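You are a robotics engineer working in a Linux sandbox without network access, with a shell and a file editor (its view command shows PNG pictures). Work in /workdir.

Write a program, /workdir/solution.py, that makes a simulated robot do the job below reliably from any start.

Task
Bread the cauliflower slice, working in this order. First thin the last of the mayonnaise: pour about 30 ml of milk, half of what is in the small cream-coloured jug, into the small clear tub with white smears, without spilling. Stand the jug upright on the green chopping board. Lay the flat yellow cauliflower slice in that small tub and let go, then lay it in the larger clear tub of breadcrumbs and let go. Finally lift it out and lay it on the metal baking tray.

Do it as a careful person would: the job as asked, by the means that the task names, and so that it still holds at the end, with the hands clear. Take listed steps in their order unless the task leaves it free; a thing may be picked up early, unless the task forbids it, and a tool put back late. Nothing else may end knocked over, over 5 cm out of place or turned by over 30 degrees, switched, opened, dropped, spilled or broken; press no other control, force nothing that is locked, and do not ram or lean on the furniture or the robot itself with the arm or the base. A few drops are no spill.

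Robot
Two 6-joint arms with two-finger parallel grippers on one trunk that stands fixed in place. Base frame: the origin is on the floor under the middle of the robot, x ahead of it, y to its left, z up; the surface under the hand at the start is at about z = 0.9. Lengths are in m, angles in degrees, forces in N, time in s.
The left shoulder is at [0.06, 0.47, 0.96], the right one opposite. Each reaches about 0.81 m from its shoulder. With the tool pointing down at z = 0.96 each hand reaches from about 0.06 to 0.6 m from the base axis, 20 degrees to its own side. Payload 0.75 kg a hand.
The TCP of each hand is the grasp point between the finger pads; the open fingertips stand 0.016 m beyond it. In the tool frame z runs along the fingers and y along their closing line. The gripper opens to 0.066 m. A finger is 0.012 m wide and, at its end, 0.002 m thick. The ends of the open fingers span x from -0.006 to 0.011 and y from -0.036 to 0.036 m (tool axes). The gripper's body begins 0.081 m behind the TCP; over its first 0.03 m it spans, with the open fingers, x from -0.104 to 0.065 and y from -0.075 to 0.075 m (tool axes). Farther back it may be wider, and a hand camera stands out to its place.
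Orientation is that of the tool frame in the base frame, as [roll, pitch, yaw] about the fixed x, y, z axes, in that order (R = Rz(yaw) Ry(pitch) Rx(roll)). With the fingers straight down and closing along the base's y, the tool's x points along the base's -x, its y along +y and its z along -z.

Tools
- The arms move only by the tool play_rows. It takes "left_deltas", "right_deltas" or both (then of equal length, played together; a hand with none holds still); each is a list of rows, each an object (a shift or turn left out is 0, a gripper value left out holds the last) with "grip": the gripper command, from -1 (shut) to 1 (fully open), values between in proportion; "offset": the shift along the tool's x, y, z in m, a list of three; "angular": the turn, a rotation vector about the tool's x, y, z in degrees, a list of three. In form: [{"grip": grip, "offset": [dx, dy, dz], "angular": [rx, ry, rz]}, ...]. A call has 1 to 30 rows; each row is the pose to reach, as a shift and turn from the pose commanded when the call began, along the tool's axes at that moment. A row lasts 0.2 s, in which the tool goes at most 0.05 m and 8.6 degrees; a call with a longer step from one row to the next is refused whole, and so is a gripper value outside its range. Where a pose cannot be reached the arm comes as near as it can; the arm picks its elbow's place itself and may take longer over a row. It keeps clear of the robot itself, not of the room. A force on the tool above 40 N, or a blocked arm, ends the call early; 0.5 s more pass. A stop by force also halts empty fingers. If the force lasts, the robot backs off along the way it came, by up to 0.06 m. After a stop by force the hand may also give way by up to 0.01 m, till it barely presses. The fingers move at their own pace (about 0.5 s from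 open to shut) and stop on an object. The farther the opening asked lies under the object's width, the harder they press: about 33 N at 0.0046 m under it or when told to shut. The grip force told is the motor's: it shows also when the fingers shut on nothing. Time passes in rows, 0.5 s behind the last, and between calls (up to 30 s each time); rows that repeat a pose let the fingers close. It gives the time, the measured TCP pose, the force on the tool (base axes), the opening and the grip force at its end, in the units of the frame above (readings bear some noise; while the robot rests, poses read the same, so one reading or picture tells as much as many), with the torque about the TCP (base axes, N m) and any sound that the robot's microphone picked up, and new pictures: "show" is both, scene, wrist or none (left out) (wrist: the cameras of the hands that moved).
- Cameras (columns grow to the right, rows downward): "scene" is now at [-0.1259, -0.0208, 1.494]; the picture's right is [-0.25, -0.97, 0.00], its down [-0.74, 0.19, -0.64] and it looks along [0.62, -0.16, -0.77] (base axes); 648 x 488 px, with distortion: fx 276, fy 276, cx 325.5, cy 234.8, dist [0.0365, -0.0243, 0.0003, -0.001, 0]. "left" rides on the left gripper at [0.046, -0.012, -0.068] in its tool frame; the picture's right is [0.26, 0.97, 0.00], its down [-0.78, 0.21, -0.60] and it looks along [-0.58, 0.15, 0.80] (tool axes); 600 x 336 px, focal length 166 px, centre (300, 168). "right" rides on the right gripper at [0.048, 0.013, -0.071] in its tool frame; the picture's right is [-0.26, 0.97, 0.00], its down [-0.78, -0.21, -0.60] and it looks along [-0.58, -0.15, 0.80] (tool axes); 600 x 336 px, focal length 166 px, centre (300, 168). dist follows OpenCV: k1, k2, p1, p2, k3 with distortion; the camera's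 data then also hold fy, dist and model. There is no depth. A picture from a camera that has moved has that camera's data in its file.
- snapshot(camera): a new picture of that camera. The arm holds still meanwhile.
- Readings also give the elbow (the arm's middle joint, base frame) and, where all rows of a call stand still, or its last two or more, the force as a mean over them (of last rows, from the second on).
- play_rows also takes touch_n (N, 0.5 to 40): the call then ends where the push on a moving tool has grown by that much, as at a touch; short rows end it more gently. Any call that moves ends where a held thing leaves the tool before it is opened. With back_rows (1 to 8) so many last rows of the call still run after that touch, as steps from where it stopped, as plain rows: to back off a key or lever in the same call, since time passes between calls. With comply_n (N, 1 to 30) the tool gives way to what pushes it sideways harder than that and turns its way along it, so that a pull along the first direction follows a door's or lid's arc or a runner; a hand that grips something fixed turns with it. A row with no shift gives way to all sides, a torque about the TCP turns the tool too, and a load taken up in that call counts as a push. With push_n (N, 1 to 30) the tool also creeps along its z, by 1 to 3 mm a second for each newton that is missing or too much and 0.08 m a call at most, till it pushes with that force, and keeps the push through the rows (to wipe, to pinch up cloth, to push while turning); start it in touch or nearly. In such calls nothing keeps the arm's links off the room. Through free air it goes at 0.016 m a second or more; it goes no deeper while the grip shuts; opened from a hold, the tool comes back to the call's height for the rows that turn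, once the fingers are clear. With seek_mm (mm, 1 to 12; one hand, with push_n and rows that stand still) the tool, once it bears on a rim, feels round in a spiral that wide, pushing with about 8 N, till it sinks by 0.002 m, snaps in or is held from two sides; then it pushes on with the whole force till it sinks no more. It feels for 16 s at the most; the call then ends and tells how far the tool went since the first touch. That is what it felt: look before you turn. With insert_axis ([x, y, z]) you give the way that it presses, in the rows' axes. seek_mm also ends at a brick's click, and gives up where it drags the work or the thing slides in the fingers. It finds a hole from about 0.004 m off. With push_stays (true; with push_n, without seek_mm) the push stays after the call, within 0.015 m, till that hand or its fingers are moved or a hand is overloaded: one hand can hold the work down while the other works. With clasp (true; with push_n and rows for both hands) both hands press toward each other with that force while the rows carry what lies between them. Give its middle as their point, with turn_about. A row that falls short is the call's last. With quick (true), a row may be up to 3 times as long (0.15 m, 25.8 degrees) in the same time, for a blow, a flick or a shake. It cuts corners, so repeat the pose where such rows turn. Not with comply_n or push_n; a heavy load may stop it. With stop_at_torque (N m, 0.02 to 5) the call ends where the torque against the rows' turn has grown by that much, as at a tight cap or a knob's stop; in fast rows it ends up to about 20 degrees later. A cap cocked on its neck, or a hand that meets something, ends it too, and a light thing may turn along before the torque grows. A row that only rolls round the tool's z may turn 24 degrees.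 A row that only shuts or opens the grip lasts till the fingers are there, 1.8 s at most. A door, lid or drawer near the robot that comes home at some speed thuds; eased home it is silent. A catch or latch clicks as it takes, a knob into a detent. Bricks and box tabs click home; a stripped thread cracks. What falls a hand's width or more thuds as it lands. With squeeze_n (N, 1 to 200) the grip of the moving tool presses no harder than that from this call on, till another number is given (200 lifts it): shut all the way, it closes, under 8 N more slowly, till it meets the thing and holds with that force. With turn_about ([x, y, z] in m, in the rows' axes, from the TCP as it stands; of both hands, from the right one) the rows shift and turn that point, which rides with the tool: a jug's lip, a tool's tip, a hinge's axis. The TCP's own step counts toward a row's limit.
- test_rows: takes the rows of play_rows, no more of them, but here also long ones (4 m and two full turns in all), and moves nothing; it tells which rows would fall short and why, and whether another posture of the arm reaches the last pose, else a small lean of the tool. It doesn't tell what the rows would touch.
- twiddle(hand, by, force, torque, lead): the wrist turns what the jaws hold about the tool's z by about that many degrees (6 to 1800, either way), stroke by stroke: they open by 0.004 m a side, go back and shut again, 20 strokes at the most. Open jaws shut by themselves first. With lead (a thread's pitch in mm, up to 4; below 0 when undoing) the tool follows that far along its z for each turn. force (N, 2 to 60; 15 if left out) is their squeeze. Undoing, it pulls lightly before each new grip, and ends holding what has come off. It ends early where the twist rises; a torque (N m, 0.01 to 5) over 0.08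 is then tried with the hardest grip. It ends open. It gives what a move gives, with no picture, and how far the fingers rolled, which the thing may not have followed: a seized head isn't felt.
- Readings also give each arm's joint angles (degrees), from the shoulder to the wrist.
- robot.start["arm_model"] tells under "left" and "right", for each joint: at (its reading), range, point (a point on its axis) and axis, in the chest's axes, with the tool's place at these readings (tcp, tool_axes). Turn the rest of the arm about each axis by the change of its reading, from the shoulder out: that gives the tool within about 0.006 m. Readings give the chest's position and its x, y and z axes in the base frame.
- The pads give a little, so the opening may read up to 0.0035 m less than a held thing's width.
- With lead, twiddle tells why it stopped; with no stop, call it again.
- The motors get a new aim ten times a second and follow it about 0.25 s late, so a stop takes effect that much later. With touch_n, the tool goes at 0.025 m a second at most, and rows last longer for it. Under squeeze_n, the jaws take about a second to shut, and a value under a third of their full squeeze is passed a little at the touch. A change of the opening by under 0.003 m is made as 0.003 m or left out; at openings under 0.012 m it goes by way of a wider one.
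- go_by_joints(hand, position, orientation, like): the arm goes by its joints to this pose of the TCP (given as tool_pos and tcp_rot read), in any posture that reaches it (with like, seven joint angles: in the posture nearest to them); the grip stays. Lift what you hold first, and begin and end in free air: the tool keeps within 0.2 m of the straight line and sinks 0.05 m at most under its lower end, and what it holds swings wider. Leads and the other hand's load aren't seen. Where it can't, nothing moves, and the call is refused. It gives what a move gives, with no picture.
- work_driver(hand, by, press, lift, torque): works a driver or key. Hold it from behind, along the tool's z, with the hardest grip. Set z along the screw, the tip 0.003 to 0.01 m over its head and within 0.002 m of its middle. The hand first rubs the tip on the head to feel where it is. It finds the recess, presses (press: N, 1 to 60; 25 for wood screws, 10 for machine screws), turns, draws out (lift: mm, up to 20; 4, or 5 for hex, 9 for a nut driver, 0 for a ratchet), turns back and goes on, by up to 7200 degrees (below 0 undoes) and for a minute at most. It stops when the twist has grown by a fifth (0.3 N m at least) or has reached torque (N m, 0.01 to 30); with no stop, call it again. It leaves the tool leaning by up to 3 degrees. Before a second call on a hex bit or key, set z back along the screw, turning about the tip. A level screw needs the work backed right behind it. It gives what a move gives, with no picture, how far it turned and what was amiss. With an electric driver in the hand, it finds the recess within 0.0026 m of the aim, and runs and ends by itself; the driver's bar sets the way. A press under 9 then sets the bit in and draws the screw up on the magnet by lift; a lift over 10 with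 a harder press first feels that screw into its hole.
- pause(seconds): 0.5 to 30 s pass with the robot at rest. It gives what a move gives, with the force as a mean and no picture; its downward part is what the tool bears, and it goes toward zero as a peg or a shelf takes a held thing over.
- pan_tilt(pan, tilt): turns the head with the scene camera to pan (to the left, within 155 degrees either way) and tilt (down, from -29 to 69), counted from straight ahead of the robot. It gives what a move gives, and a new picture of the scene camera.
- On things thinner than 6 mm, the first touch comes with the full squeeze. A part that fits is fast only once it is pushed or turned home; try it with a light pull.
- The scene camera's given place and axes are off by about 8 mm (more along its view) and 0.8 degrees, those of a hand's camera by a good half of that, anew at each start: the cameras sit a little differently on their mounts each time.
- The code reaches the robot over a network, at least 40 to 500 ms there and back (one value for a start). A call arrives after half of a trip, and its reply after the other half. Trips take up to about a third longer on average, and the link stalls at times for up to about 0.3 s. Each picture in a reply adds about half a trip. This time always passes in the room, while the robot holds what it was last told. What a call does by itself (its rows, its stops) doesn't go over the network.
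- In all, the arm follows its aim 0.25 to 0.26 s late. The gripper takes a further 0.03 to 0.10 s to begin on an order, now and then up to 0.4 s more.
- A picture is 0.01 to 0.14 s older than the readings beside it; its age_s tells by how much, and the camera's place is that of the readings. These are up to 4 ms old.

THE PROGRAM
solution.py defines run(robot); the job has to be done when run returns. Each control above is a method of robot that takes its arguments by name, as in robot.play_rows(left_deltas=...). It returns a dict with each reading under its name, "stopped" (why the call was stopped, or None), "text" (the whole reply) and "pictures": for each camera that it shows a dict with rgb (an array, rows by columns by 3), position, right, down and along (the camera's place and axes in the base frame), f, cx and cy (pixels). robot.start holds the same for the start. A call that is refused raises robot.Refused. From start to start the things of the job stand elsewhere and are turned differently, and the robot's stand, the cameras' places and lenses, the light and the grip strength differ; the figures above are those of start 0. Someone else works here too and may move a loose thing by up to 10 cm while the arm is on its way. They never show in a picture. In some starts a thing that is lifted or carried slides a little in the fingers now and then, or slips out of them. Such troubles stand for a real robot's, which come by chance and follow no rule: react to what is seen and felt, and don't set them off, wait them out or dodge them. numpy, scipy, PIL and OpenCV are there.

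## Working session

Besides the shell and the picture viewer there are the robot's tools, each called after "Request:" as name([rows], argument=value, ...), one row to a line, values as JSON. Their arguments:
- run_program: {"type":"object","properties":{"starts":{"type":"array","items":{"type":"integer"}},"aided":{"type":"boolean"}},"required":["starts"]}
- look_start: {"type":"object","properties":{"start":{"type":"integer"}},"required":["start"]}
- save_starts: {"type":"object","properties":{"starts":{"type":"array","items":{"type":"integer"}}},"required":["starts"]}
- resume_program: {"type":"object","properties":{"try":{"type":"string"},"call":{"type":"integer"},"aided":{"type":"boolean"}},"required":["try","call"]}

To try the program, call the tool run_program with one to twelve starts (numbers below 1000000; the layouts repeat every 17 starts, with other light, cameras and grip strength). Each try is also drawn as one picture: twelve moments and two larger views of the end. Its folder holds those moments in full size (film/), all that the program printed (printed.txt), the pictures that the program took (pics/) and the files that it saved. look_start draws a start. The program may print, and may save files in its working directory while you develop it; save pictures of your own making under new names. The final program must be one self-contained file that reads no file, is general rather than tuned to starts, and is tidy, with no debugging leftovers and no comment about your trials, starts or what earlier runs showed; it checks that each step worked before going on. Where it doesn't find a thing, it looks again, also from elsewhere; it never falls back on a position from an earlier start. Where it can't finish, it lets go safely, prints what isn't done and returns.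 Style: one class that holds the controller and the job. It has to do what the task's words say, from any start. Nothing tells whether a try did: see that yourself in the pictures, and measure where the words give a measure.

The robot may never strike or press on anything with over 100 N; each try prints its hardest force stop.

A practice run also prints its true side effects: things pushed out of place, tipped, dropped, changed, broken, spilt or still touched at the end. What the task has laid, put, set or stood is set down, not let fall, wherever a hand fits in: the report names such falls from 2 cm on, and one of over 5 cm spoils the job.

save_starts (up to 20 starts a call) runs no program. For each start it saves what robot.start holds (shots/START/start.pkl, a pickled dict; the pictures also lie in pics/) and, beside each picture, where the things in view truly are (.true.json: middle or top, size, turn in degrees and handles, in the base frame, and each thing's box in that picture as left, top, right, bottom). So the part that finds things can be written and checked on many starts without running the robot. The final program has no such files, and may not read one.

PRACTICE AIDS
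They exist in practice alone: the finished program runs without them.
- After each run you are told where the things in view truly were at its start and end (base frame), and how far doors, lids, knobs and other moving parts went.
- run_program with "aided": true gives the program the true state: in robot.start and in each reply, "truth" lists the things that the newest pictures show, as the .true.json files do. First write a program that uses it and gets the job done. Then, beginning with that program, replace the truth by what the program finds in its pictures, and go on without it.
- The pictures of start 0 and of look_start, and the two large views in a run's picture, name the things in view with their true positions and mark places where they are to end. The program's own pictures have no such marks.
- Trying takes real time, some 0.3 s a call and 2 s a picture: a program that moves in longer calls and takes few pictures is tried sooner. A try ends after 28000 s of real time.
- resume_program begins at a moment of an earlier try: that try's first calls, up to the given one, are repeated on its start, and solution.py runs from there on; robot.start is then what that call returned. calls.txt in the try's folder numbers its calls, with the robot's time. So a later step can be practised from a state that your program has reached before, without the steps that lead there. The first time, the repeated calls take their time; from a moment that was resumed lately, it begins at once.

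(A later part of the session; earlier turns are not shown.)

```bash
cd /workdir && cat p0.py
```

```text
"""Bread a cauliflower slice: thin the mayonnaise with milk, then dip, crumb and tray the slice."""
from contextlib import suppress
from types import SimpleNamespace as Record

import cv2
import numpy as np
from scipy.interpolate import CubicSpline
from scipy.ndimage import (gaussian_filter1d, grey_closing, grey_opening, map_coordinates, maximum_filter,
                           maximum_filter1d, minimum_filter)
from scipy.optimize import least_squares
from scipy.spatial.transform import Rotation

COUNTER = 0.9
UP = np.array([0.0, 0.0, 1.0])
OPEN = 0.066
JOINTS = [0, 1, 3, 4, 5, 6]
LEAST_OPENING = {"jug": 0.004, "slice": 0.042}
PARKED = np.array([-30, -20, 90, 0, 108, 0.0])
LOOKOUTS = np.array([[57, 22, 55, -4, 99, 46], [40, 6, 76, 0, 97, -30], [9, -4, 87, 2, 106, 9],
                     [48, 4, 75, 12, 92, -50], [25, 0, 85, 0, 100, 60], [70, 15, 65, 0, 100, 0.0]])
SIDEWAYS = np.array([20, 10, 75, -140, -70, 115.0])
DOWNWARD = np.array([20, 70, 0, 90.0])
PINCH = np.array([0.0025, 0, 0.01])
POUR_YAW = -15
DOSE = 30
TILT_STEP = 1.25
TILTS = np.array([50, 55, 60, 64, 66, 68, 70, 72, 74, 76, 78, 80, 82, 84, 86, 90, 100])
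KEPT = np.array([150, 127, 104, 85, 76, 67, 59, 52, 45.5, 39.4, 33.5, 28, 23, 18, 14, 8, 0])


# ---------------------------------------------------------------- geometry

def unit(v):
    v = np.asarray(v, float)
    return v / np.maximum(np.linalg.norm(v, axis=-1, keepdims=True), 1e-12)


def turn(vector):
    """Rotation matrix of a rotation vector in radians."""
    return cv2.Rodrigues(np.asarray(vector, float))[0]


def turn_vector(matrix):
    return Rotation.from_matrix(matrix).as_rotvec()


def yawed(degrees):
    return turn(np.radians(degrees) * UP)


def wrap(degrees, period=360.0):
    return (degrees + period / 2) % period - period / 2


def heading(v):
    return float(np.degrees(np.arctan2(v[1], v[0])))


def tool_axes(azimuth, pitch):
    """Tool frame that points toward `azimuth`, `pitch` below the level, and closes level."""
    return yawed(azimuth) @ turn([0, np.radians(90 + pitch), 0])


def read_arm(start, hand):
    """An arm's joints and tool in the base frame."""
    model, chest = start["arm_model"][hand], np.array(start["chest axes"]).T
    origin = np.array(start["chest position"])
    return Record(zero=np.array(model["at"])[JOINTS], limits=np.array(model["range"])[JOINTS],
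                  axes=unit(np.array(model["axis"])[JOINTS] @ chest.T),
                  points=np.array(model["point"])[JOINTS] @ chest.T + origin,
                  tcp=chest @ model["tcp"] + origin,
                  frame=Rotation.from_matrix(chest @ np.array(model["tool_axes"]).T).as_matrix())


def forward(arm, q):
    """TCP, tool axes, and each joint's axis and point, at the joint angles q."""
    R, t = np.eye(3), np.zeros(3)
    axes, points = np.empty((6, 3)), np.empty((6, 3))
    for i in range(6):
        axes[i], points[i] = R @ arm.axes[i], R @ arm.points[i] + t
        R = R @ turn(arm.axes[i] * np.radians(q[i] - arm.zero[i]))
        t = points[i] - R @ arm.points[i]
    return R @ arm.tcp + t, R @ arm.frame, axes, points


def inverse(arm, p, R, q):
    """Joint angles near q that give the pose, and how far off it they stay."""
    q = np.array(q, float)
    for _ in range(40):
        tcp, frame, axes, points = forward(arm, q)
        error = np.r_[p - tcp, 0.2 * turn_vector(R @ frame.T)]
        if np.linalg.norm(error) < 3e-5:
            break
        J = np.r_[np.cross(axes, tcp - points).T, 0.2 * axes.T]
        step = np.degrees(np.linalg.solve(J.T @ J + 1e-5 * np.eye(6), J.T @ error))
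        q = np.clip(q + step * min(1, 20 / np.abs(step).max()), *arm.limits.T)
    return q, np.linalg.norm(error)


# ---------------------------------------------------------------- cameras

def camera(picture):
    axes = np.array([picture["right"], picture["down"], picture["along"]], float).T
    return Record(rgb=np.asarray(picture["rgb"]), p=np.array(picture["position"], float),
                  R=Rotation.from_matrix(axes).as_matrix(),
                  f=np.array([picture["f"], picture.get("fy", picture["f"])], float),
                  c=np.array([picture["cx"], picture["cy"]], float) - 0.5,
                  dist=np.array(picture.get("dist", np.zeros(5)), float),
                  free=np.ones(np.shape(picture["rgb"])[:2], np.float32))


def placed(cam, p, R):
    return Record(**{**vars(cam), "p": p, "R": R})


def nudged(cam, change):
    """The camera shifted and turned a little along its own axes."""
    return placed(cam, cam.p + cam.R @ change[:3], cam.R @ turn(change[3:6]))


def project(cam, points):
    local = (np.asarray(points, float) - cam.p) @ cam.R
    depth = np.maximum(local[..., 2], 1e-3)
    x, y = local[..., 0] / depth, local[..., 1] / depth
    if cam.dist.any():
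        k1, k2, p1, p2, k3 = cam.dist
        r = np.minimum(x * x + y * y, 2.5)
        gain = 1 + r * (k1 + r * (k2 + r * k3))
        x, y = (x * gain + 2 * p1 * x * y + p2 * (r + 2 * x * x),
                y * gain + 2 * p2 * x * y + p1 * (r + 2 * y * y))
    return np.stack([x, y], -1) * cam.f + cam.c


def on_level(cam, pixels, z):
    """Where the pixels' rays meet the level plane at height z."""
    flat = (np.asarray(pixels, float) - cam.c) / cam.f
    if cam.dist.any():
        flat = cv2.undistortPoints(flat.reshape(-1, 1, 2), np.eye(3), cam.dist).reshape(flat.shape)
    rays = np.concatenate([flat, np.ones(flat.shape[:-1] + (1,))], -1) @ cam.R.T
    return cam.p + rays * ((z - cam.p[2]) / rays[..., 2:])


def in_view(cam, pixels, margin=2):
    size = np.array(cam.rgb.shape[1::-1])
    return np.all((pixels > margin) & (pixels < size - 1 - margin), axis=-1)


def sample(image, pixels):
    return map_coordinates(image, [pixels[..., 1], pixels[..., 0]], order=1, mode="nearest")


def plan_view(cam, low, high, z, step):
    """The picture redrawn on a level grid (rows along x), what of it is seen, and the grid."""
    x, y = np.meshgrid(np.arange(low[0], high[0], step), np.arange(low[1], high[1], step),
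                       indexing="ij")
    grid = np.stack([x, y, np.full_like(x, z)], -1)
    pixels = project(cam, grid).astype(np.float32)
    rgb = cv2.remap(cam.rgb, pixels[..., 0], pixels[..., 1], cv2.INTER_LINEAR)
    return rgb.astype(np.float32), in_view(cam, pixels, 1) & (sample(cam.free, pixels) > 0.5), grid


def blur(image, sigma):
    return cv2.GaussianBlur(np.asarray(image, np.float32), (0, 0), sigma)


def grain(cam, low, high, step):
    """The counter's speckle in plan view, evened out in contrast."""
    rgb, seen, grid = plan_view(cam, low, high, COUNTER, step)
    light = np.log(rgb.mean(2) + 10)
    speckle = blur(light, 0.0016 / step) - blur(light, 0.005 / step)
    speckle /= np.sqrt(blur(speckle ** 2, 0.008 / step) + 0.012 ** 2)
    smooth = blur(rgb, 0.003 / step)
    seen &= (smooth.mean(2) > 45) & (np.ptp(smooth, axis=2) < 0.28 * smooth.max(2))
    seen &= np.linalg.norm(grid - cam.p, axis=-1) < 3 * (cam.p[2] - COUNTER)
    return (speckle * seen).astype(np.float32), seen, grid


def match_counter(cam, scene, reach):
    """Pixels of the hand's and of the scene camera that show the same spots of the counter."""
    step, half = 0.0015, 14
    radius = int(reach / step)
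    size = 1.6 * (cam.p[2] - COUNTER) + reach + 0.03
    ours, seen, grid = grain(cam, cam.p - size, cam.p + size, step)
    theirs = grain(scene, cam.p - size, cam.p + size, step)[0]
    whole = cv2.blur(seen.astype(np.float32), (2 * half + 1,) * 2) > 0.85
    edge, pairs = half + radius, []
    for i in range(edge, len(ours) - edge, 14):
        for j in range(edge, ours.shape[1] - edge, 14):
            if not whole[i, j]:
                continue
            fit = cv2.matchTemplate(theirs[i - edge:i + edge + 1, j - edge:j + edge + 1],
                                    ours[i - half:i + half + 1, j - half:j + half + 1], cv2.TM_CCORR)
            a, b = np.unravel_index(fit.argmax(), fit.shape)
            if fit[a, b] > 0.33 * (2 * half + 1) ** 2 and 0 < min(a, b) and max(a, b) < 2 * radius:
                shift = np.array([a + summit(fit[a - 1:a + 2, b]), b + summit(fit[a, b - 1:b + 2]), radius])
                pairs.append([grid[i, j], grid[i, j] + (shift - radius) * step])
    if len(pairs) < 12:
        return None
    pairs = np.array(pairs)
    agree = cv2.findHomography(pairs[:, 0, :2] * 1000, pairs[:, 1, :2] * 1000, cv2.RANSAC, 1.2)[1]
    if agree is None or agree.sum() < 12:
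        return None
    pairs = pairs[agree.ravel() > 0]
    pairs = pairs[::len(pairs) // 80 + 1]
    return project(cam, pairs[:, 0]), project(scene, pairs[:, 1])


def summit(three):
    """Offset of a parabola's top from the middle of three values."""
    return 0.5 * (three[0] - three[2]) / min(three[0] - 2 * three[1] + three[2], -1e-9)


def outward(cam, points, normals):
    """Pixels of outline points, and the directions in the picture across the outline."""
    local = (points - cam.p) @ cam.R
    across = normals @ cam.R
    across = across - local * ((across * local).sum(-1) / (local * local).sum(-1))[..., None]
    return project(cam, points), unit(across[..., :2])


def find_edges(image, pixels, across, reach):
    """The steepest fall of the image near each pixel along `across`: its place and height."""
    offsets = np.arange(-reach - 0.75, reach + 0.76, 0.25)
    values = sample(image, pixels[:, None] + offsets[:, None] * across[:, None])
    fall = values[:, :-6] - values[:, 6:]
    best = (fall * (1 - 0.3 * (offsets[3:-3] / reach) ** 2)).argmax(1)
    return pixels + offsets[best + 3, None] * across, fall[np.arange(len(best)), best]


# ---------------------------------------------------------------- shapes

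FINGER = np.array([[-0.0023, 0, 0.016], [0.0073, 0, 0.016], [0.0073, 0.003, 0.016], [0.0145, 0.0165, -0.018],
                   [0.018, 0.034, -0.036], [0.02, 0.04, -0.05], [-0.027, 0.04, -0.066], [-0.027, 0.006, -0.05]])


def finger_outline(opening):
    """Points of both fingertips' outline as the hand's camera sees it, with inward normals."""
    points, normals = [], []
    for side in (1, -1):
        y = side * opening / 2
        edges = [([-0.0034, y + side * 0.0003, 0.013], [-0.0184, y + side * 0.0044, -0.029], 12),
                 ([-0.0007, y, 0.016], [0.0057, y, 0.016], 5),
                 ([0.0077, y + side * 0.0037, 0.014], [0.0124, y + side * 0.0126, -0.008], 10)]
        for start, end, count in edges:
            inward = np.cross(np.subtract(end, start), np.subtract(start, [0.05, 0.013, -0.071]))
            inward *= np.sign(inward @ (np.array([0.001, y + side * 0.002, 0.006]) - start))
            points.append(np.linspace(start, end, count))
            normals.append(np.tile(unit(inward), (count, 1)))
    return np.vstack(points), np.vstack(normals)


JUG_HEIGHTS = np.array([0, 0.008, 0.02, 0.028, 0.035, 0.042, 0.05, 0.062, 0.072, 0.082, 0.091, 0.1])
JUG_RADII = np.array([272, 304, 341, 364, 376, 373, 356, 328, 305, 294, 300, 308]) * 1e-4
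JUG_LIP = np.array([-0.0385, 0, 0.1])
HANDLE = np.array([[0.0353, 0.0826], [0.0466, 0.0868], [0.0624, 0.0824], [0.0712, 0.0704],
                   [0.0705, 0.0567], [0.059, 0.0393], [0.0438, 0.0295]])
HANDLE_BAR = np.array([0.0038, 0.0073])


def jug_radius(z, angle=0.0):
    """Outer radius of the jug at height z; the handle is at angle 0, the spout opposite."""
    spout = np.exp(-(wrap(np.degrees(angle) + 180) / 20) ** 2) * np.clip((z - 0.076) / 0.024, 0, 1)
    return np.interp(z, JUG_HEIGHTS, JUG_RADII) + (-JUG_LIP[0] - JUG_RADII[-1]) * spout


def jug_outline(eye):
    """Points of the jug's outline as seen from `eye`, and their normals, all in the jug's frame."""
    def surface(z, a):
        return np.stack([jug_radius(z, a) * np.cos(a), jug_radius(z, a) * np.sin(a), z + 0 * a], -1)

    z = np.linspace(0.004, 0.096, 20)
    slope = (jug_radius(z + 0.004) - jug_radius(z - 0.004)) / 0.008
    half = np.arccos(np.clip((jug_radius(z) + slope * (eye[2] - z)) / np.hypot(*eye[:2]), -1, 1))
    points, normals = [], []
    for a in np.arctan2(eye[1], eye[0]) + np.array([half, -half]):
        points.append(surface(z, a))
        normals.append(np.c_[np.cos(a), np.sin(a), -slope])
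    a = np.linspace(0, 2 * np.pi, 32, endpoint=False)
    for level, side in ((0.0, -1), (0.1, 1)):
        ring = surface(level, a)
        normal = np.cross(surface(level, a + 0.05) - surface(level, a - 0.05), ring - eye)
        points.append(ring)
        normals.append(normal * np.sign((normal * (unit(ring * [1, 1, 0]) + side * UP)).sum(1))[:, None])
    curve = CubicSpline(np.linspace(0, 1, len(HANDLE)), np.insert(HANDLE, 1, 0, axis=1))
    share = np.linspace(0.03, 0.97, 22)
    middle, along = curve(share), unit(curve(share, 1))
    normal = unit(np.cross(along, middle - eye))
    bar = HANDLE_BAR[[0, 1, 0]]
    for side in (1, -1):
        points.append(middle + side * bar * unit(bar * normal))
        normals.append(side * normal)
    return np.vstack(points), unit(np.vstack(normals))


def against_body(eye, points):
    """Which points of the jug have its body before or behind them."""
    line = points[:, None] + np.linspace(-0.1, 0.1, 51)[:, None] * unit(eye - points)[:, None]
    z = line[..., 2]
    return ((np.abs(z - 0.05) < 0.0495) & (np.linalg.norm(line[..., :2], axis=-1) < jug_radius(z) - 0.001)).any(1)


def edge_profiles(cam, pixels, across, offsets):
    """How much each pixel, shifted by the offsets along `across`, looks like a plain thing's edge."""
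    image = cam.rgb.astype(np.float32)
    rows = pixels[:, None] + offsets[:, None] * across[:, None]
    values = sum(cv2.remap(image, (rows + t * across[:, None, ::-1] * [1, -1]).astype(np.float32), None,
                           cv2.INTER_LINEAR) for t in (-1.5, 0, 1.5)) / 3
    fall = -gaussian_filter1d(values, 2.5, axis=1, order=1, mode="nearest") * 10
    size = np.linalg.norm(fall, axis=2) * np.where(fall.sum(2) > 0, 1, 0.6)
    return size / (maximum_filter1d(size, 13, axis=1) + 0.08 * (values.mean(2) + 30))


def fit_jug(cams, pose_of, guess, spread, reaches=(10, 5, 3)):
    """Fit the parameters of pose_of to the jug's outline; gives them and how well it fits (0 to 1)."""
    def outline(cam, x):
        p, R = pose_of(x)
        points, normals = jug_outline((cam.p - p) @ R)
        return outward(cam, points @ R.T + p, normals @ R.T) + (points,)

    x, random = np.array(guess, float), np.random.default_rng(0)
    for reach in reaches:
        offsets = np.arange(-reach, reach + 0.1, 0.25)
        profiles, slopes = [], []
        for cam in cams:
            pixels, across, points = outline(cam, x)
            p, R = pose_of(x)
            clear = in_view(cam, pixels, 3) & (sample(cam.free, pixels) > 0.5)
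            clear &= ~against_body((cam.p - p) @ R, points)
            moved = [((outline(cam, x + 0.01 * d)[0] - pixels) * across).sum(1) * 100 for d in np.diag(spread)]
            slopes.append(np.array(moved).T[clear])
            profiles.append(edge_profiles(cam, pixels, across, offsets)[clear])
        profiles, slopes = np.vstack(profiles), np.vstack(slopes)
        if len(slopes) < 20:
            return x, 0.0
        soft = gaussian_filter1d(profiles, 0.4 * reach, axis=1)
        soft[:, [0, -1]] = soft.mean()

        def score(shifts, table=soft, caution=0.25):
            columns = np.clip(np.round((shifts @ slopes.T + reach) * 4).astype(int), 0, len(offsets) - 1)
            return (table[np.arange(len(slopes)), columns].sum(-1)
                    - caution * ((shifts + (x - guess) / spread) ** 2).sum(-1))

        cover = np.linalg.inv(slopes.T @ slopes / len(slopes) / (0.3 * reach) ** 2 + np.eye(len(x)))
        shifts = random.multivariate_normal(0 * x, cover, 3000) * random.random((3000, 1)) * 1.5
        shifts = shifts[np.argsort(-score(shifts))[:24]]
        for size in np.geomspace(0.4, 0.03, 14):
            steps = random.multivariate_normal(0 * x, cover, (24, 20)) * size * (np.arange(20) > 0)[:, None]
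            shifts += steps[np.arange(24), score(shifts[:, None] + steps).argmax(1)]
        best = shifts[score(shifts).argmax()]
        x = x + best * spread
    return x, score(best, profiles, 0) / len(slopes)


def standing(x, z=COUNTER):
    """Pose of an upright thing from x, y, yaw and, where given, an error of height."""
    return np.array([x[0], x[1], z + sum(x[3:])]), yawed(x[2])
```

```bash
cd /workdir && cat p1.py
```

```text
class Cook:
    """The controller and the job. The right arm does the work; the left one keeps out of the way."""

    def __init__(self, robot):
        self.robot = robot
        self.now = robot.start
        self.arm = read_arm(robot.start, "right")
        self.shoulder = self.arm.points[1]
        self.aim = self.joints()
        self.way = np.zeros(6)          # the direction in which each joint moved last
        self.drag = np.zeros((2, 6))    # lag that was learnt, for either direction
        self.error = np.zeros(18)       # joint offsets, arm's foot, fingers, hand camera
        self.scene_error = np.zeros(6)
        self.map = self.mount = self.hand_grey = None
        self.views, self.fingers = [], []
        self.places = {}
        self.holds = self.held = None   # the name of the held thing, its pose in the tool's frame
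        self.first_drop = None

    # ------------------------------------------------------------ the arm

    def read_pose(self):
        return (np.array(self.now["right_tool_pos"]),
                Rotation.from_euler("xyz", self.now["right_tcp_rot"], degrees=True).as_matrix())

    def joints(self):
        """The joint angles as read, made finer by the reading of the tool's pose."""
        return inverse(self.arm, *self.read_pose(), np.array(self.now["right_joint angles"])[JOINTS])[0]

    def pose(self, q=None, error=None):
        """Where the tool truly is."""
        error = self.error if error is None else error
        p, R = forward(self.arm, (self.joints() if q is None else q) + error[:6])[:2]
        return p + error[6:9] + R @ error[9:12], R

    def solve(self, p, R, q):
        """Joint readings near q at which the tool truly has this pose, or None."""
        q, miss = inverse(self.arm, p - self.error[6:9] - R @ self.error[9:12], R, q + self.error[:6])
        q = q - self.error[:6]
        inside = np.all(np.abs(q - self.arm.limits.mean(1)) < np.ptp(self.arm.limits, axis=1) / 2 - 4)
        return q if miss < 3e-4 and inside and q[2] > 14 else None

    def trace(self, poses, q=None, step=0.02, angle=4.0):
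        """Joint path from q straight through the poses, or None where the arm can't follow."""
        path, q = [], self.joints() if q is None else q
        p, R = self.pose(q)
        for goal, frame in poses:
            swing = turn_vector(frame @ R.T)
            count = int(max(np.linalg.norm(goal - p) / step, np.degrees(np.linalg.norm(swing)) / angle)) + 1
            for share in np.arange(1, count + 1) / count:
                after = self.solve(p + share * (goal - p), turn(share * swing) @ R, q)
                if after is None or np.abs(after - q).max() > 22:
                    return None
                q = after
                path.append(q)
            p, R = goal, frame

    def lag(self, q, way):
        """How far friction and weight keep each joint from its aim when it has moved this way."""
        points = forward(self.arm, q)[3]
        reach = np.linalg.norm((points[5] - points[1])[:2])
        return np.where(way < 0, self.drag[0] + [0.1, 0.1 + 5 * reach, 1.0, 0, 0, 0],
                        self.drag[1] + [-0.1, 1.8 * reach - 0.7, 0.05, 0, 0, 0])

    def play(self, aims):
        """Send aims of the joints as rows; tells whether they ran to their end."""
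        steps, last = [], self.aim
        for aim in aims:
            (p0, R0), (p1, R1) = forward(self.arm, last)[:2], forward(self.arm, aim)[:2]
            parts = int(max(np.linalg.norm(p1 - p0) / 0.04,
                            np.degrees(np.linalg.norm(turn_vector(R1 @ R0.T))) / 7.5)) + 1
            steps += [last + (aim - last) * k / parts for k in range(1, parts + 1)]
            last = aim
        for first in range(0, len(steps), 30):
            p0, R0 = forward(self.arm, self.aim)[:2]
            rows = []
            for self.aim in steps[first:first + 30]:
                p, R = forward(self.arm, self.aim)[:2]
                rows.append({"offset": (R0.T @ (p - p0)).tolist(),
                             "angular": np.degrees(turn_vector(R0.T @ R)).tolist()})
            self.now = self.robot.play_rows(right_deltas=rows)
            stopped = self.now["stopped"]
            if stopped:
                self.note("STOP", stopped, self.now["right_ft_force"], self.now["right_opening"], self.joints().round())
                self.swing(self.joints())
            self.check_hold(self.holds == "slice" and "left the tool" in str(stopped))
            if stopped:
                return False
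        return True

    def follow(self, path, free):
        """Run along a joint path, each joint aimed ahead by its lag, which it learns in free air."""
        last, aims, run = self.joints(), [], np.zeros(6)
        behind = last - self.aim
        for q in path:
            moving = np.abs(q - last) > 0.15
            way = np.where(moving, np.sign(q - last), self.way)
            run = np.where(way == self.way, run, 0) + moving * np.abs(q - last)
            self.way, last = way, np.where(moving, q, last)
            behind = np.where(moving, self.lag(q, way), behind)
            behind[3:] = 0
            aims.append(q - behind)
        done = self.play(aims)
        if done and free:
            miss = np.clip(self.joints() - path[-1], -0.8, 0.8)
            for j in (1, 2):
                self.drag[int(self.way[j] > 0), j] += 0.5 * miss[j] * (run[j] > 1.5)
        return done

    def move(self, *poses, step=0.02, angle=4.0, within=None, free=True):
        """Go straight through the poses. Friction alone can set off a stop: then go on slowly."""
        for _ in range(3):
            path = self.trace(poses, None, step, angle)
            if path is None:
                raise RuntimeError("a place that the arm needs is out of its reach")
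            if self.follow(path, free):
                return self.settle(*poses[-1], within) if within else None
            at = self.pose()[0]
            detours = [np.linalg.norm(at - a[0]) + np.linalg.norm(at - b[0]) - np.linalg.norm(a[0] - b[0])
                       for a, b in zip([self.pose(path[0]), *poses], poses)]
            poses, step, angle = poses[np.argmin(detours):], step / 2, angle / 2
        raise RuntimeError("the arm is held up")

    def settle(self, p, R, within):
        """Work shoulder and elbow onto the pose. A joint that turns back is brought up to it gently."""
        for _ in range(10):
            q = self.joints()
            goal = self.solve(p, R, q)
            if goal is None:
                break
            miss = (goal - q) * [0, 1, 1, 0, 0, 0]
            self.note("  it", (goal - q).round(2), (q - self.aim).round(2), self.way[:3], np.round((self.pose()[0] - p) * 1000, 1))
            if np.linalg.norm(self.pose(q + miss)[0] - self.pose(q)[0]) < within:
                break
            way = np.sign(miss) * (np.abs(miss) > 0.5 * np.abs(miss).max())
            aim = np.where(way == self.way, self.aim + miss, goal - self.lag(goal, way) - 0.4 * way)
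            aim = np.where(way == 0, self.aim, aim)
            self.way = np.where(way == 0, self.way, way)
            self.play([aim])
        self.note("settled", _, np.round((self.pose()[0] - p) * 1000, 1))

    def swing(self, q):
        """Go through free air by the joints to the posture q."""
        if q is None:
            raise RuntimeError("a place that the arm needs is out of its reach")
        p, R = forward(self.arm, q)[:2]
        self.now = self.robot.go_by_joints(
            hand="right", position=p.tolist(), like=np.insert(q, 2, 0).tolist(),
            orientation=Rotation.from_matrix(R).as_euler("xyz", degrees=True).tolist())
        self.aim, self.way = inverse(self.arm, p, R, self.joints())[0], np.zeros(6)

    def bend_wrist(self, sign):
        """High over the counter, bend the wrist to the side that the next work needs."""
        if self.joints()[4] * sign < 0:
            self.rise()
            for bend in (-sign, sign):
                self.swing(np.array([30, -10, 80, -75, 40 * bend, 75.0]))

    def rise(self, height=COUNTER + 0.17):
        """Lift the tool as it is turned, drawing it in where the arm is too short for that."""
        p, R = self.pose()
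        inward = unit((self.shoulder - p) * [1, 1, 0])
        for draw in np.arange(0, 0.2, 0.02):
            goal = p + (height - p[2]) * UP + draw * inward
            path = self.trace([(goal, R)])
            if p[2] < height - 0.01 and path is not None and path[-1][2] > 35:
                return self.move((goal, R), step=0.012)

    def grip(self, opening, rows=1, **options):
        row = {"grip": float(np.clip(2 * opening / OPEN - 1, -1, 1))}
        self.now = self.robot.play_rows(right_deltas=[row] * rows, **options)
        return self.now["right_opening"]

    def take(self, name, p, R):
        """Note that the fingers hold this thing, which now has this pose."""
        at, frame = self.pose()
        self.holds, self.held = name, (frame.T @ (p - at), frame.T @ R)

    def held_pose(self):
        p, R = self.pose()
        return p + R @ self.held[0], R @ self.held[1]

    def holding(self, p, R):
        """The tool's pose that gives the held thing this pose."""
        frame = R @ self.held[1].T
        return p - frame @ self.held[0], frame

    def check_hold(self, slipped=False):
        if slipped or self.holds and self.now["right_opening"] < LEAST_OPENING[self.holds]:
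            name, self.holds = self.holds, None
            raise RuntimeError(f"the {name} is not in the fingers")

    # ------------------------------------------------------------ cameras and calibration

    def scene(self):
        cam = nudged(camera(self.robot.snapshot(camera="scene")["pictures"]["scene"]), self.scene_error)
        cam.grey = self.map.grey
        return cam

    def look(self, learn=False):
        """A picture of the hand's camera, in its true place. It can also improve the calibration."""
        cam = camera(self.robot.snapshot(camera="right")["pictures"]["right"])
        if self.mount is None:
            p, R = self.read_pose()
            self.mount = placed(cam, R.T @ (cam.p - p), R.T @ cam.R)
        view = Record(cam=cam, q=self.joints(), opening=self.now["right_opening"])
        if learn:
            self.learn_from(view)
        cam = self.hand_camera(view)
        cam.free, cam.grey = self.beside_fingers(view), self.hand_grey
        return cam

    def learn_from(self, view):
        if len(self.fingers) < 4 and view.opening > OPEN - 0.002:
            self.find_fingers(view)
        before = self.error, self.scene_error
        for reach in 0.06, 0.009:
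            view.pairs = match_counter(self.hand_camera(view), nudged(self.map, self.scene_error), reach)
            if view.pairs is None:
                self.note("no match", reach)
                self.error, self.scene_error = before
                return
            self.calibrate(self.views + [view])
        view.grey = [np.median(sample(blur(layer, 2), view.pairs[0])) for layer in cv2.split(view.cam.rgb)]
        self.views.append(view)
        self.hand_grey = np.median([view.grey for view in self.views], axis=0)

    def hand_camera(self, view, error=None):
        error = self.error if error is None else error
        p, R = self.pose(view.q, error)
        mount = nudged(self.mount, error[12:])
        return placed(view.cam, p + R @ mount.p, R @ mount.R)

    def beside_fingers(self, view):
        """Mask of the picture's part that the fingers don't hide."""
        mount = nudged(self.mount, self.error[12:])
        free = np.ones(view.cam.rgb.shape[:2], np.uint8)
        for side in (1, -1):
            corners = FINGER.copy()
            corners[:, 1] = side * (corners[:, 1] + view.opening / 2)
            cv2.fillConvexPoly(free, cv2.convexHull(project(mount, corners).astype(np.int32)), 0)
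        return cv2.erode(free, np.ones((7, 7), np.uint8)).astype(np.float32)

    def find_fingers(self, view):
        """Measure the fingertips' outline: it tells how the camera sits on the hand."""
        image = np.log(blur(view.cam.rgb.mean(2), 0.6) + 15)
        points, normals = finger_outline(view.opening)
        across = outward(self.mount, points, normals)[1]
        steps = np.arange(-0.015, 0.0151, 0.001)
        shifts = np.stack(np.meshgrid(steps, steps, steps), -1).reshape(-1, 1, 3)
        pixels = project(self.mount, points - shifts)
        contrast = sample(image, pixels - 2 * across) - sample(image, pixels + 2 * across)
        pixels = pixels[np.minimum(contrast, 0.5).mean(1).argmax()]
        edges, fall = find_edges(np.exp(image), pixels, across, 2.5)
        good = fall > 15
        if good.mean() > 0.6:
            self.fingers.append((points[good], edges[good], across[good]))

    def calibrate(self, views):
        """Find the errors of the arm and the cameras that make all their pictures agree."""
        spread = np.r_[[2.5] * 6, 0.003, 0.003, 0.002, [0.002] * 3, [0.004] * 3, [0.008] * 3,
                       [0.008] * 3, [0.014] * 3]

        def misfit(x):
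            scene, mount = nudged(self.map, x[18:]), nudged(self.mount, x[12:18])
            parts = [x / spread]
            for view in views:
                gap = (on_level(self.hand_camera(view, x[:18]), view.pairs[0], COUNTER)
                       - on_level(scene, view.pairs[1], COUNTER))
                parts.append(gap[:, :2].ravel() / 0.005)
            for points, edges, across in self.fingers:
                parts.append(((project(mount, points) - edges) * across).sum(1) / 0.6)
            return np.concatenate(parts)

        result = least_squares(misfit, np.r_[self.error, self.scene_error], x_scale=spread,
                               loss="soft_l1", max_nfev=12)
        self.error, self.scene_error = result.x[:18], result.x[18:]
        self.note("calib", len(views), len(views[-1].pairs[0]), len(self.fingers), np.round(result.x[:6], 1), np.round(result.x[6:15] * 1000, 1), np.round(result.x[18:21] * 1000, 1), np.round(np.sqrt(np.mean(result.fun ** 2)), 2))

    def survey(self):
        """Clear the head's view, map the counter and calibrate the arm against that map."""
        self.now = self.robot.go_by_joints(hand="left", position=[0.29, 0.6, 1.18], orientation=[180, 0, -150])
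        self.swing(PARKED)
        self.now = self.robot.pan_tilt(pan=-9, tilt=47)
        self.map = camera(self.now["pictures"]["scene"])
        rgb, seen, _ = plan_view(self.map, (0.22, -0.6), (0.52, 0.5), COUNTER, 0.003)
        self.map.grey = np.median(blur(rgb, 2)[seen], axis=0)
        if self.see("tray", [self.map]) is not None:
            pixels = np.moveaxis(np.indices(self.map.free.shape)[::-1], 0, -1)
            self.map.free *= outside(TRAY, self.places["tray"], on_level(self.map, pixels, TRAY.z)) > 0
        for q in LOOKOUTS:
            self.swing(q)
            self.look(learn=True)
            if len(self.views) >= 3:
                return
        raise RuntimeError("the cameras' pictures of the counter don't match")

    def see(self, name, cams, area=WORK, **options):
        """The place (x, y, yaw) of a thing in these pictures, or None."""
        finder, least = FINDERS[name]
        place, score = finder(cams, area, **options)
        self.note("see", name, place.round(3), round(float(score), 2))
        unmoved = name in self.places and np.linalg.norm(place[:2] - self.places[name][:2]) < 0.015
        if score < least * (0.7 if unmoved and name != "jug" else 1):
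            return None
        self.places[name] = place
        return place

    def find(self, name):
        """Where a thing is now. If need be, the arm swings aside and the hand's camera looks too."""
        place = self.see(name, [self.scene()])
        for waist in (10, 65, 35, 0 if self.holds else -25):
            if place is None:
                self.rise()
                self.swing(np.r_[waist, self.joints()[1:]])
                cams = [self.scene(), self.look()]
                place = self.see(name, cams)
                place = self.see(name, cams[::-1]) if place is None else place
        if place is None:
            raise RuntimeError(f"the {name} is nowhere to be seen")
        return place
```

```bash
cd /workdir && cat p2.py
```

```text
    # ------------------------------------------------------------ the jug

    def handle_grip(self, jug):
        """Tool pose with one finger through the handle's loop, as square to it as the arm allows."""
        p, R = standing(jug)
        roll = turn([0, np.radians(-12), 0])
        for aslant in range(0, 36, 5):
            frame = R @ roll @ tool_axes(92 - aslant, 25)
            bar = p + R @ ([0.047, 0, 0.0575] + roll @ [0.022, 0, 0]) + 0.003 * frame[:, 2]
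            q = self.solve(bar + 0.02 * UP, frame, SIDEWAYS)
            if q is not None and q[2] > 32:
                return bar, frame
        raise RuntimeError("the jug's handle is out of the arm's reach")

    def look_at_jug(self):
        """Bring the hand beside the jug; gives its x, y, yaw and height over the counter."""
        jug = self.find("jug")
        self.bend_wrist(-1)
        self.rise()
        for aside, azimuth in ((-0.03, 80), (-0.1, 70), (-0.16, 55)):
            view = np.r_[jug[:2] + [aside, -0.13], COUNTER + 0.2]
            posture = self.solve(view, tool_axes(azimuth, 60), SIDEWAYS)
            if posture is not None:
                self.swing(posture)
                wrist = self.look(learn=True)
                seen = self.see("jug", [self.scene(), wrist], around(jug, 0.18))
                if seen is not None:
                    return np.r_[seen[:2], wrap(seen[2]), self.floor_under(seen) - COUNTER]
        raise RuntimeError("the jug is not where it was")

    def take_jug(self):
        """Measure the jug from nearer and nearer, take it by its handle and lift it."""
        self.grip(OPEN)
        jug = self.look_at_jug()
        self.grip(0.032)
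        for back, spread in ((0.11, [0.008, 0.008, 5, 0.003]), (0.075, [0.005, 0.005, 2, 0.003])):
            p, R = self.handle_grip(jug)
            self.move((p - back * R[:, 2] + 0.6 * (back - 0.075) * UP, R), step=0.012)
            jug, fit = fit_jug([self.look()], standing, jug, np.array(spread))
            self.note("jug", jug.round(4), round(fit, 2))
            if fit < 0.58:
                raise RuntimeError("the jug is not where it was")
        p, R = self.handle_grip(jug)
        self.move((p - 0.04 * R[:, 2], R), step=0.008, within=0.0015)
        self.move((p, R), step=0.006, within=0.0015)
        self.grip(0, rows=4, squeeze_n=200)
        self.note("grip", self.now["right_opening"])
        if not LEAST_OPENING["jug"] < self.now["right_opening"] < 0.018:
            raise RuntimeError("the fingers missed the jug's handle")
        self.take("jug", *standing(jug))
        self.move((p + 0.025 * UP, R), step=0.008)
        self.rise(p[2] + 0.07)

    def measure_held_jug(self, sag=0.0, spread=1.0):
        """Find how the jug lies in the fingers."""
        p, R = self.held_pose()
        bar = np.array([0.071, 0, 0.063])

        def pose_of(x):
            frame = R @ turn(np.radians(x[3:]))
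            return p + R @ (bar + x[:3]) - frame @ bar, frame

        cams = [self.look(), self.scene()]
        for wider in (1, 2, 4):
            x, fit = fit_jug(cams, pose_of, np.array([0, 0, 0, 0, -sag, 0]),
                             wider * spread * np.array([0.004, 0.004, 0.004, 5, 10, 6]), (16, 8, 4, 3))
            self.note("held", np.round(x[:3] * 1000, 1), np.round(x[3:], 1), round(fit, 2))
            if fit > 0.58:
                self.take("jug", *pose_of(x))
                return cams[1]
        raise RuntimeError("it is unclear how the jug lies in the fingers")

    def pouring(self, tub, tilt):
        """Tool pose with the jug tilted, its lip over the tub and its body just above the rim."""
        R = yawed(POUR_YAW) @ turn([0, -np.radians(tilt), 0])
        lowest = (np.c_[-JUG_RADII, 0 * JUG_RADII, JUG_HEIGHTS] @ R[2]).min()
        p = np.r_[tub[:2], 0] + yawed(POUR_YAW) @ [0.012, 0, 0] - R @ JUG_LIP
        return self.holding(np.r_[p[:2], SMALL_TUB.z + np.interp(tilt, (0, 50), (0.042, 0.022)) - lowest], R)

    def jug_tilt(self):
        """How far the held jug leans toward its spout."""
        R = self.held_pose()[1]
        return np.degrees(np.arctan2(R[2, 0], R[2, 2]))

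    def tilt_jug(self, tub, tilt, **options):
        now = self.jug_tilt()
        tilts = np.linspace(now, tilt, int(abs(tilt - now) / 15) + 2)[1:]
        self.move(*[self.pouring(tub, t) for t in tilts], **options)

    def watch_tub(self, tub):
        """Lightness of the small tub's floor. The tub has to be under the jug's lip still."""
        scene = self.scene()
        place = self.see("small tub", [scene], around(tub, 0.19))
        floor = tub_floor(scene, tub)
        self.note("floor", round(self.jug_tilt(), 1), round(floor.mean(), 3), round(float(np.median(floor)), 2))
        if place is None or np.linalg.norm(place[:2] - tub[:2]) > 0.015:
            raise RuntimeError("the small tub is not where it was")
        return floor.mean()

    def tilt_to_first_drop(self, tub):
        """Tilt the jug little by little until the tub's floor grows lighter; gives the tilt at which it began."""
        tilts, floors = [], []
        for tilt in np.arange(56, 90, TILT_STEP):
            self.move(self.pouring(tub, tilt), angle=0.4)
            tilts.append(self.jug_tilt())
            floors.append(self.watch_tub(tub))
            rise = floors / np.median(floors[-8:])
            if rise[-1] > 1.04:
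                dry = np.flatnonzero(rise < 1.01)[-1]
                return (tilts[dry] + tilts[dry + 1]) / 2
        raise RuntimeError("no milk comes out of the jug")

    def tilt_to_dose(self, tub):
        """The tilt of the first drop tells the fill, and from that follows the tilt that lets the dose out."""
        self.tilt_jug(tub, 50, step=0.01, angle=3, within=0.004)
        self.measure_held_jug(spread=0.5)
        self.watch_tub(tub)
        self.tilt_jug(tub, 55, angle=1.5, within=0.004)
        self.first_drop = self.first_drop or self.tilt_to_first_drop(tub)
        fill = np.interp(self.first_drop, TILTS, KEPT)
        last = np.interp(fill - (0.75 * DOSE + 0.25 * fill / 2), KEPT[::-1], TILTS[::-1])
        self.note("first drop", round(self.first_drop, 1), "fill", round(fill), "last", round(last, 1))
        tilt = self.jug_tilt()
        while self.jug_tilt() < last - 0.4 and tilt < last + 3:
            tilt += min(TILT_STEP, last - self.jug_tilt())
            self.move(self.pouring(tub, tilt), angle=0.4)
            self.watch_tub(tub)
        self.now = self.robot.pause(seconds=3)
        self.note("end tilt", round(self.jug_tilt(), 1))

    def pour_milk(self):
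        if self.holds != "jug":
            self.take_jug()
        self.measure_held_jug(sag=4)
        tub = self.find("small tub")
        self.move(self.pouring(tub, 0), step=0.012, angle=3)
        try:
            self.tilt_to_dose(tub)
        finally:
            self.tilt_jug(tub, min(self.jug_tilt(), 55), angle=3)
            self.now = self.robot.pause(seconds=1)
            self.tilt_jug(tub, 0, step=0.012, angle=3)
        if np.median(tub_floor(self.scene(), self.find("small tub"))) < 1.45:
            self.first_drop = None
            raise RuntimeError("the milk doesn't cover the tub's floor")

    def jug_stand(self, board):
        """The place on the board that is best for the arm, well inside and away from the slice."""
        options, q = [], self.joints()
        for u in np.linspace(-0.11, 0.11, 12):
            for v in np.linspace(-0.06, 0.06, 7):
                xy = board[:2] + yawed(board[2])[:2, :2] @ [u, v]
                room = min(-outside(BOARD, board, xy), 0.07)
                apart = min(np.linalg.norm(xy - self.places["slice"][:2]), 0.21)
                for turned in (12, 24, 36):
                    place = np.r_[xy, heading(xy - self.shoulder[:2]) + turned - 92]
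                    if np.linalg.norm(xy - self.shoulder[:2]) < 0.82:
                        low = self.solve(*self.holding(*standing(place, BOARD.z + 0.03)), q)
                        if low is not None:
                            options.append((room + 0.6 * apart + 0.002 * min(low[2], 50) - 0.0001 * turned, place))
        for _, place in sorted(options, key=lambda option: -option[0]):
            p, R = self.holding(*standing(place, BOARD.z))
            above = self.holding(*standing(np.r_[place[:2] + 0.03 * unit(self.shoulder[:2] - place[:2]), place[2]],
                                           BOARD.z + 0.06))
            if self.trace([above, (p + 0.03 * UP, R), (p, R), (p - 0.07 * R[:, 2], R)]) is not None:
                return place, above
        raise RuntimeError("the board is out of the arm's reach")

    def carry_jug_to_board(self):
        if self.holds != "jug":
            self.take_jug()
        board = self.find("board")
        self.find("slice")
        place, above = self.jug_stand(board)
        self.note("stand", place.round(3), round(-outside(BOARD, board, place), 3))
        self.move(above, step=0.015, angle=3)
        scene = self.measure_held_jug(spread=0.5)
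        board = self.see("board", [scene], around(board, 0.3))
        if board is None or outside(BOARD, board, place) > -0.032:
            raise RuntimeError("the board is not where it was")
        self.set_jug_down(place, BOARD.z)

    def jug_on_board(self):
        """Swing the arm aside and see whether the jug stands upright and well within the board."""
        self.rise()
        self.swing(np.r_[10, self.joints()[1:]])
        return outside(BOARD, self.find("board"), self.find("jug")) < -0.025

    def stand_jug(self):
        if self.holds == "jug" or not self.jug_on_board():
            self.carry_jug_to_board()
            if not self.jug_on_board():
                raise RuntimeError("the jug doesn't stand on the board")

    def set_jug_down(self, place, z):
        """Lower the jug till it stands, open and draw the finger out of the handle."""
        p, R = self.holding(*standing(place, z))
        self.move((p + 0.025 * UP, R), step=0.008, within=0.003)
        self.move((p - 0.005 * UP, R), step=0.004, free=False)
        self.note("jug down", ((self.pose()[0] - p) * 1000).round(1), self.joints().round())
        self.holds = None
        p = self.pose()[0]
        self.grip(0.032, rows=3)
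        self.move((p - 0.02 * R[:, 2], R), (p - 0.075 * R[:, 2], R), step=0.006)
```

```bash
cd /workdir && cat p3.py dev.py
```

```text
    # ------------------------------------------------------------ the slice

    def floor_under(self, place):
        """Height of what a thing at this place lies on."""
        for name, shape, height in (("small tub", SMALL_TUB, 0.004), ("crumb tub", CRUMB_TUB, 0.004),
                                    ("tray", TRAY, 0.004), ("board", BOARD, 0.007)):
            if name in self.places and outside(shape, self.places[name], place) < 0:
                return COUNTER + height
        return COUNTER

    def over_slice(self, place, floor, leans):
        """Tool poses to look at the slice, to come down on it and to pinch its middle."""
        radial = unit(np.r_[place[:2] - self.shoulder[:2], 0])
        azimuth = heading(radial) + wrap(place[2] - heading(radial), 180)
        for least_bend in (35, 24, 16):
            for lean in leans:
                for aslant in (0, 3, 6):
                    R = turn(np.radians(aslant) * np.cross(radial, UP)) @ tool_axes(azimuth, 90 - lean)
                    p = np.r_[place[:2], floor + 0.008] - R @ PINCH
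                    poses = [(p + 0.085 * UP - 0.03 * radial, R), (p + 0.03 * UP, R), (p, R)]
                    q = self.solve(*poses[0], np.r_[heading(radial), DOWNWARD, heading(radial) - azimuth])
                    path = None if q is None else self.trace(poses, q)
                    if path is not None and path[:, 2].min() > least_bend:
                        return q, poses
        raise RuntimeError("the slice is out of the arm's reach")

    def take_slice(self, leans):
        """Look at the slice from above, pinch it gently across its middle and lift it."""
        self.grip(OPEN)
        self.bend_wrist(1)
        place = self.find("slice")
        floor = self.floor_under(place)
        for _ in range(3):
            q, (view, above, pinch) = self.over_slice(place, floor, leans)
            if np.linalg.norm(self.pose()[0] - view[0]) > 0.08 or self.trace([view]) is None:
                self.rise()
                self.swing(self.solve(view[0] + 0.05 * UP - 0.05 * unit((view[0] - self.shoulder) * [1, 1, 0]), view[1], q))
            self.move(view)
            before, place = place, self.see("slice", [self.look(learn=len(self.views) < 8)], around(place, 0.12), z=floor + 0.014)
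            if place is None:
                raise RuntimeError("the slice is not where it was")
            if np.linalg.norm(place[:2] - before[:2]) < 0.02 and abs(wrap(place[2] - before[2], 180)) < 20:
                break
        _, (view, above, pinch) = self.over_slice(place, floor, leans)
        if self.trace([above]) is None or np.linalg.norm(turn_vector(above[1] @ self.pose()[1].T)) > 1:
            self.move(view)
        self.move(above, step=0.012, within=0.002)
        self.move(pinch, step=0.005, free=False)
        off = self.pose()[0] - pinch[0]
        self.note("pinch", (off * 1000).round(1), self.joints().round())
        if off[2] > 0.007:
            raise RuntimeError("a finger came down on the slice")
        self.grip(0, rows=8, squeeze_n=5.5)
        self.note("grip", self.now["right_opening"], self.now["right_grip_force"])
        self.take("slice", np.r_[place[:2], floor], yawed(heading(-pinch[1][:, 0])))
        self.check_hold()
        self.move(above, step=0.005)
        self.move(view, step=0.012)

    def slice_goal(self, name):
        """Where the slice is to lie: along a diagonal of a tub, or on the near part of the tray."""
        place = self.places[name]
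        radial = heading(place[:2] - self.shoulder[:2])
        if name == "tray":
            axes = yawed(place[2])[:2, :2]
            room = np.subtract(TRAY.size, 0.1)
            xy = place[:2] + axes @ np.clip((self.shoulder[:2] - place[:2]) @ axes, -room, room)
            return np.r_[xy, heading(xy - self.shoulder[:2])]
        return np.r_[place[:2], radial + wrap(place[2] + 45 - radial, 90)]

    def lay_slice(self, name):
        """Carry the slice over its goal, look again, lower it till it lies and let go."""
        if self.see(name, [self.scene()]) is None and name not in self.places:
            self.find(name)
        for _ in range(3):
            goal = self.slice_goal(name)
            p, R = self.holding(*standing(goal, COUNTER + 0.004))
            radial = unit((p - self.shoulder) * [1, 1, 0])
            self.carry(p + 0.075 * UP - 0.02 * radial, R)
            cams = [self.scene(), self.look()]
            self.measure_held_slice(cams[1])
            if self.see(name, cams, around(self.places[name], 0.36 if name == "tray" else 0.24)) is None:
                self.find(name)
            elif np.linalg.norm(self.slice_goal(name)[:2] - goal[:2]) < 0.02:
                break
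        else:
            raise RuntimeError(f"the {name} doesn't stay in its place")
        self.set_slice_down(self.slice_goal(name), COUNTER + 0.004)

    def carry(self, p, R):
        """Take the held slice to this pose on a level above the tubs."""
        at, frame = self.pose()
        self.move((np.r_[at[:2], max(at[2], p[2])], frame), (p, R), step=0.02, angle=5)

    def measure_held_slice(self, cam):
        p, R = self.held_pose()
        place, score = see_slice([cam], around(p, 0.09), p[2] + 0.014)
        self.note("held slice", ((place[:2] - p[:2]) @ R[:2, :2] * 1000).round(1), round(wrap(place[2] - heading(R[:, 0]), 180), 1), round(float(score), 2))
        if score > 0.45:
            self.take("slice", np.r_[place[:2], p[2]], yawed(wrap(place[2] - heading(R[:, 0]), 180)) @ R)

    def set_slice_down(self, place, z):
        p, R = self.holding(*standing(place, z))
        self.move((p + 0.045 * UP, R), step=0.012, within=0.002)
        self.move((p - 0.003 * UP, R), step=0.005, free=False)
        off = self.pose()[0] - p
        self.note("lay", (off * 1000).round(1), self.joints().round())
        if off[2] > 0.014:
            raise RuntimeError("the slice doesn't come down")
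        self.holds = None
        self.grip(OPEN, rows=3)
        self.move((p + 0.03 * UP, R), step=0.005)
        self.move((p + 0.085 * UP - 0.03 * unit((p - self.shoulder) * [1, 1, 0]), R), step=0.012)

    def put_slice(self, name, shape):
        """Lay the slice in a tub or on the tray, and see that it lies there."""
        if self.holds != "slice":
            self.take_slice((20, 25) if name == "tray" else (0, 5, 10, 15, 20, 25, 30))
        self.lay_slice(name)
        laid = self.slice_goal(name)
        cams = [self.scene(), self.look()]
        place = self.see("slice", cams[::-1], around(laid, 0.12), z=COUNTER + 0.018)
        self.see(name, cams, around(self.places[name], 0.36 if name == "tray" else 0.24))
        if place is None or outside(shape, self.places[name], place) > -0.05:
            raise RuntimeError(f"the slice doesn't lie where it should at the {name}")

    # ------------------------------------------------------------ the job

    def recover(self):
        """After a mishap: free an empty hand from what it is near, and lift it."""
        if self.holds is None and self.pose()[0][2] < COUNTER + 0.1:
            self.grip(OPEN if self.joints()[4] > 0 else 0.032, rows=3)
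            p, R = self.pose()
            self.move((p - 0.06 * R[:, 2], R), step=0.008)
        self.rise()

    def let_go(self):
        """Put what is held back where it was taken from, and take the arm away."""
        if self.holds:
            place = self.places[self.holds]
            z = self.floor_under(place)
            p, R = self.holding(*standing(place, z))
            self.move((p + 0.07 * UP, R), step=0.012, angle=3)
            (self.set_jug_down if self.holds == "jug" else self.set_slice_down)(place, z)
        self.bend_wrist(1)
        self.rise()
        self.swing(PARKED)

    def attempt(self, step, tries):
        """Do a step, again after each mishap. Gives the last mishap, or None once it has worked."""
        mishap = None
        for _ in range(tries):
            try:
                if mishap:
                    with suppress(RuntimeError):
                        self.recover()
                return step()
            except (RuntimeError, self.robot.Refused) as trouble:
                mishap = trouble
                self.note("MISHAP", trouble)
        return mishap

    def work(self):
        steps = {"look over the counter": self.survey,
                 "pour the milk into the small tub": self.pour_milk,
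                 "stand the jug on the board": self.stand_jug,
                 "lay the slice in the small tub": lambda: self.put_slice("small tub", SMALL_TUB),
                 "lay the slice in the breadcrumbs": lambda: self.put_slice("crumb tub", CRUMB_TUB),
                 "lay the slice on the tray": lambda: self.put_slice("tray", TRAY)}
        for number, step in enumerate(steps.values()):
            self.note("==== STEP", number)
            mishap = self.attempt(step, 5)
            if mishap:
                print(f"Not done, as {mishap}:", "; ".join(list(steps)[number:]))
                break
        mishap = self.attempt(self.let_go, 2)
        if mishap:
            print(f"The hand is not clear, as {mishap}")


def run(robot):
    Cook(robot).work()


# ---- development only
import pickle, time
from PIL import Image
np.set_printoptions(suppress=True,linewidth=200)
LOG=open('log.txt','w')
def _note(self,*w):
    print(round(self.now['clock'],1),*w,file=LOG,flush=True)
    if w[0] in ('STOP','MISHAP','first drop'): print(round(self.now['clock'],1),*w)
    if w[0]=='==== STEP':
        pickle.dump({k:v for k,v in vars(self).items() if k!='robot'},open(f'state{w[1]}.pkl','wb')); print('   calls',CALLS[0],file=LOG)
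Cook.note=_note
CALLS=[0]
class Spy:
    def __init__(s,r): s.r=r; s.start=r.start; s.Refused=r.Refused; s.last={}
    def __getattr__(s,n):
        def f(**k):
            CALLS[0]+=1; out=getattr(s.r,n)(**k)
            for t in out.get('truth') or []:
                if 'centre' in t and t['name'] in ('milk jug','mayonnaise tub','narrow cauliflower slice','crumb tub','chopping board','baking tray'):
                    v=(t['centre'],t['yaw'],t['tilt'],t['foot_top_z'])
                    o=s.last.get(t['name'])
                    if o is None or np.abs(np.subtract(o[0],v[0])).max()>0.0025 or abs(o[1]-v[1])>2 or o[2]!=v[2]: print('      TRUE',t['name'],*v,file=LOG,flush=True); s.last[t['name']]=v
            if out.get('sound') or 'sound' in out.get('text',''): print('      SOUND',[l for l in out['text'].split('\n') if 'sound' in l],file=LOG)
            return out
        return f
def restore(robot,path):
    c=Cook.__new__(Cook); vars(c).update(pickle.load(open(path,'rb'))); c.robot=Spy(robot); c.now={**c.now,**robot.start}; return c
def run(robot):
    Cook(Spy(robot)).work()
```

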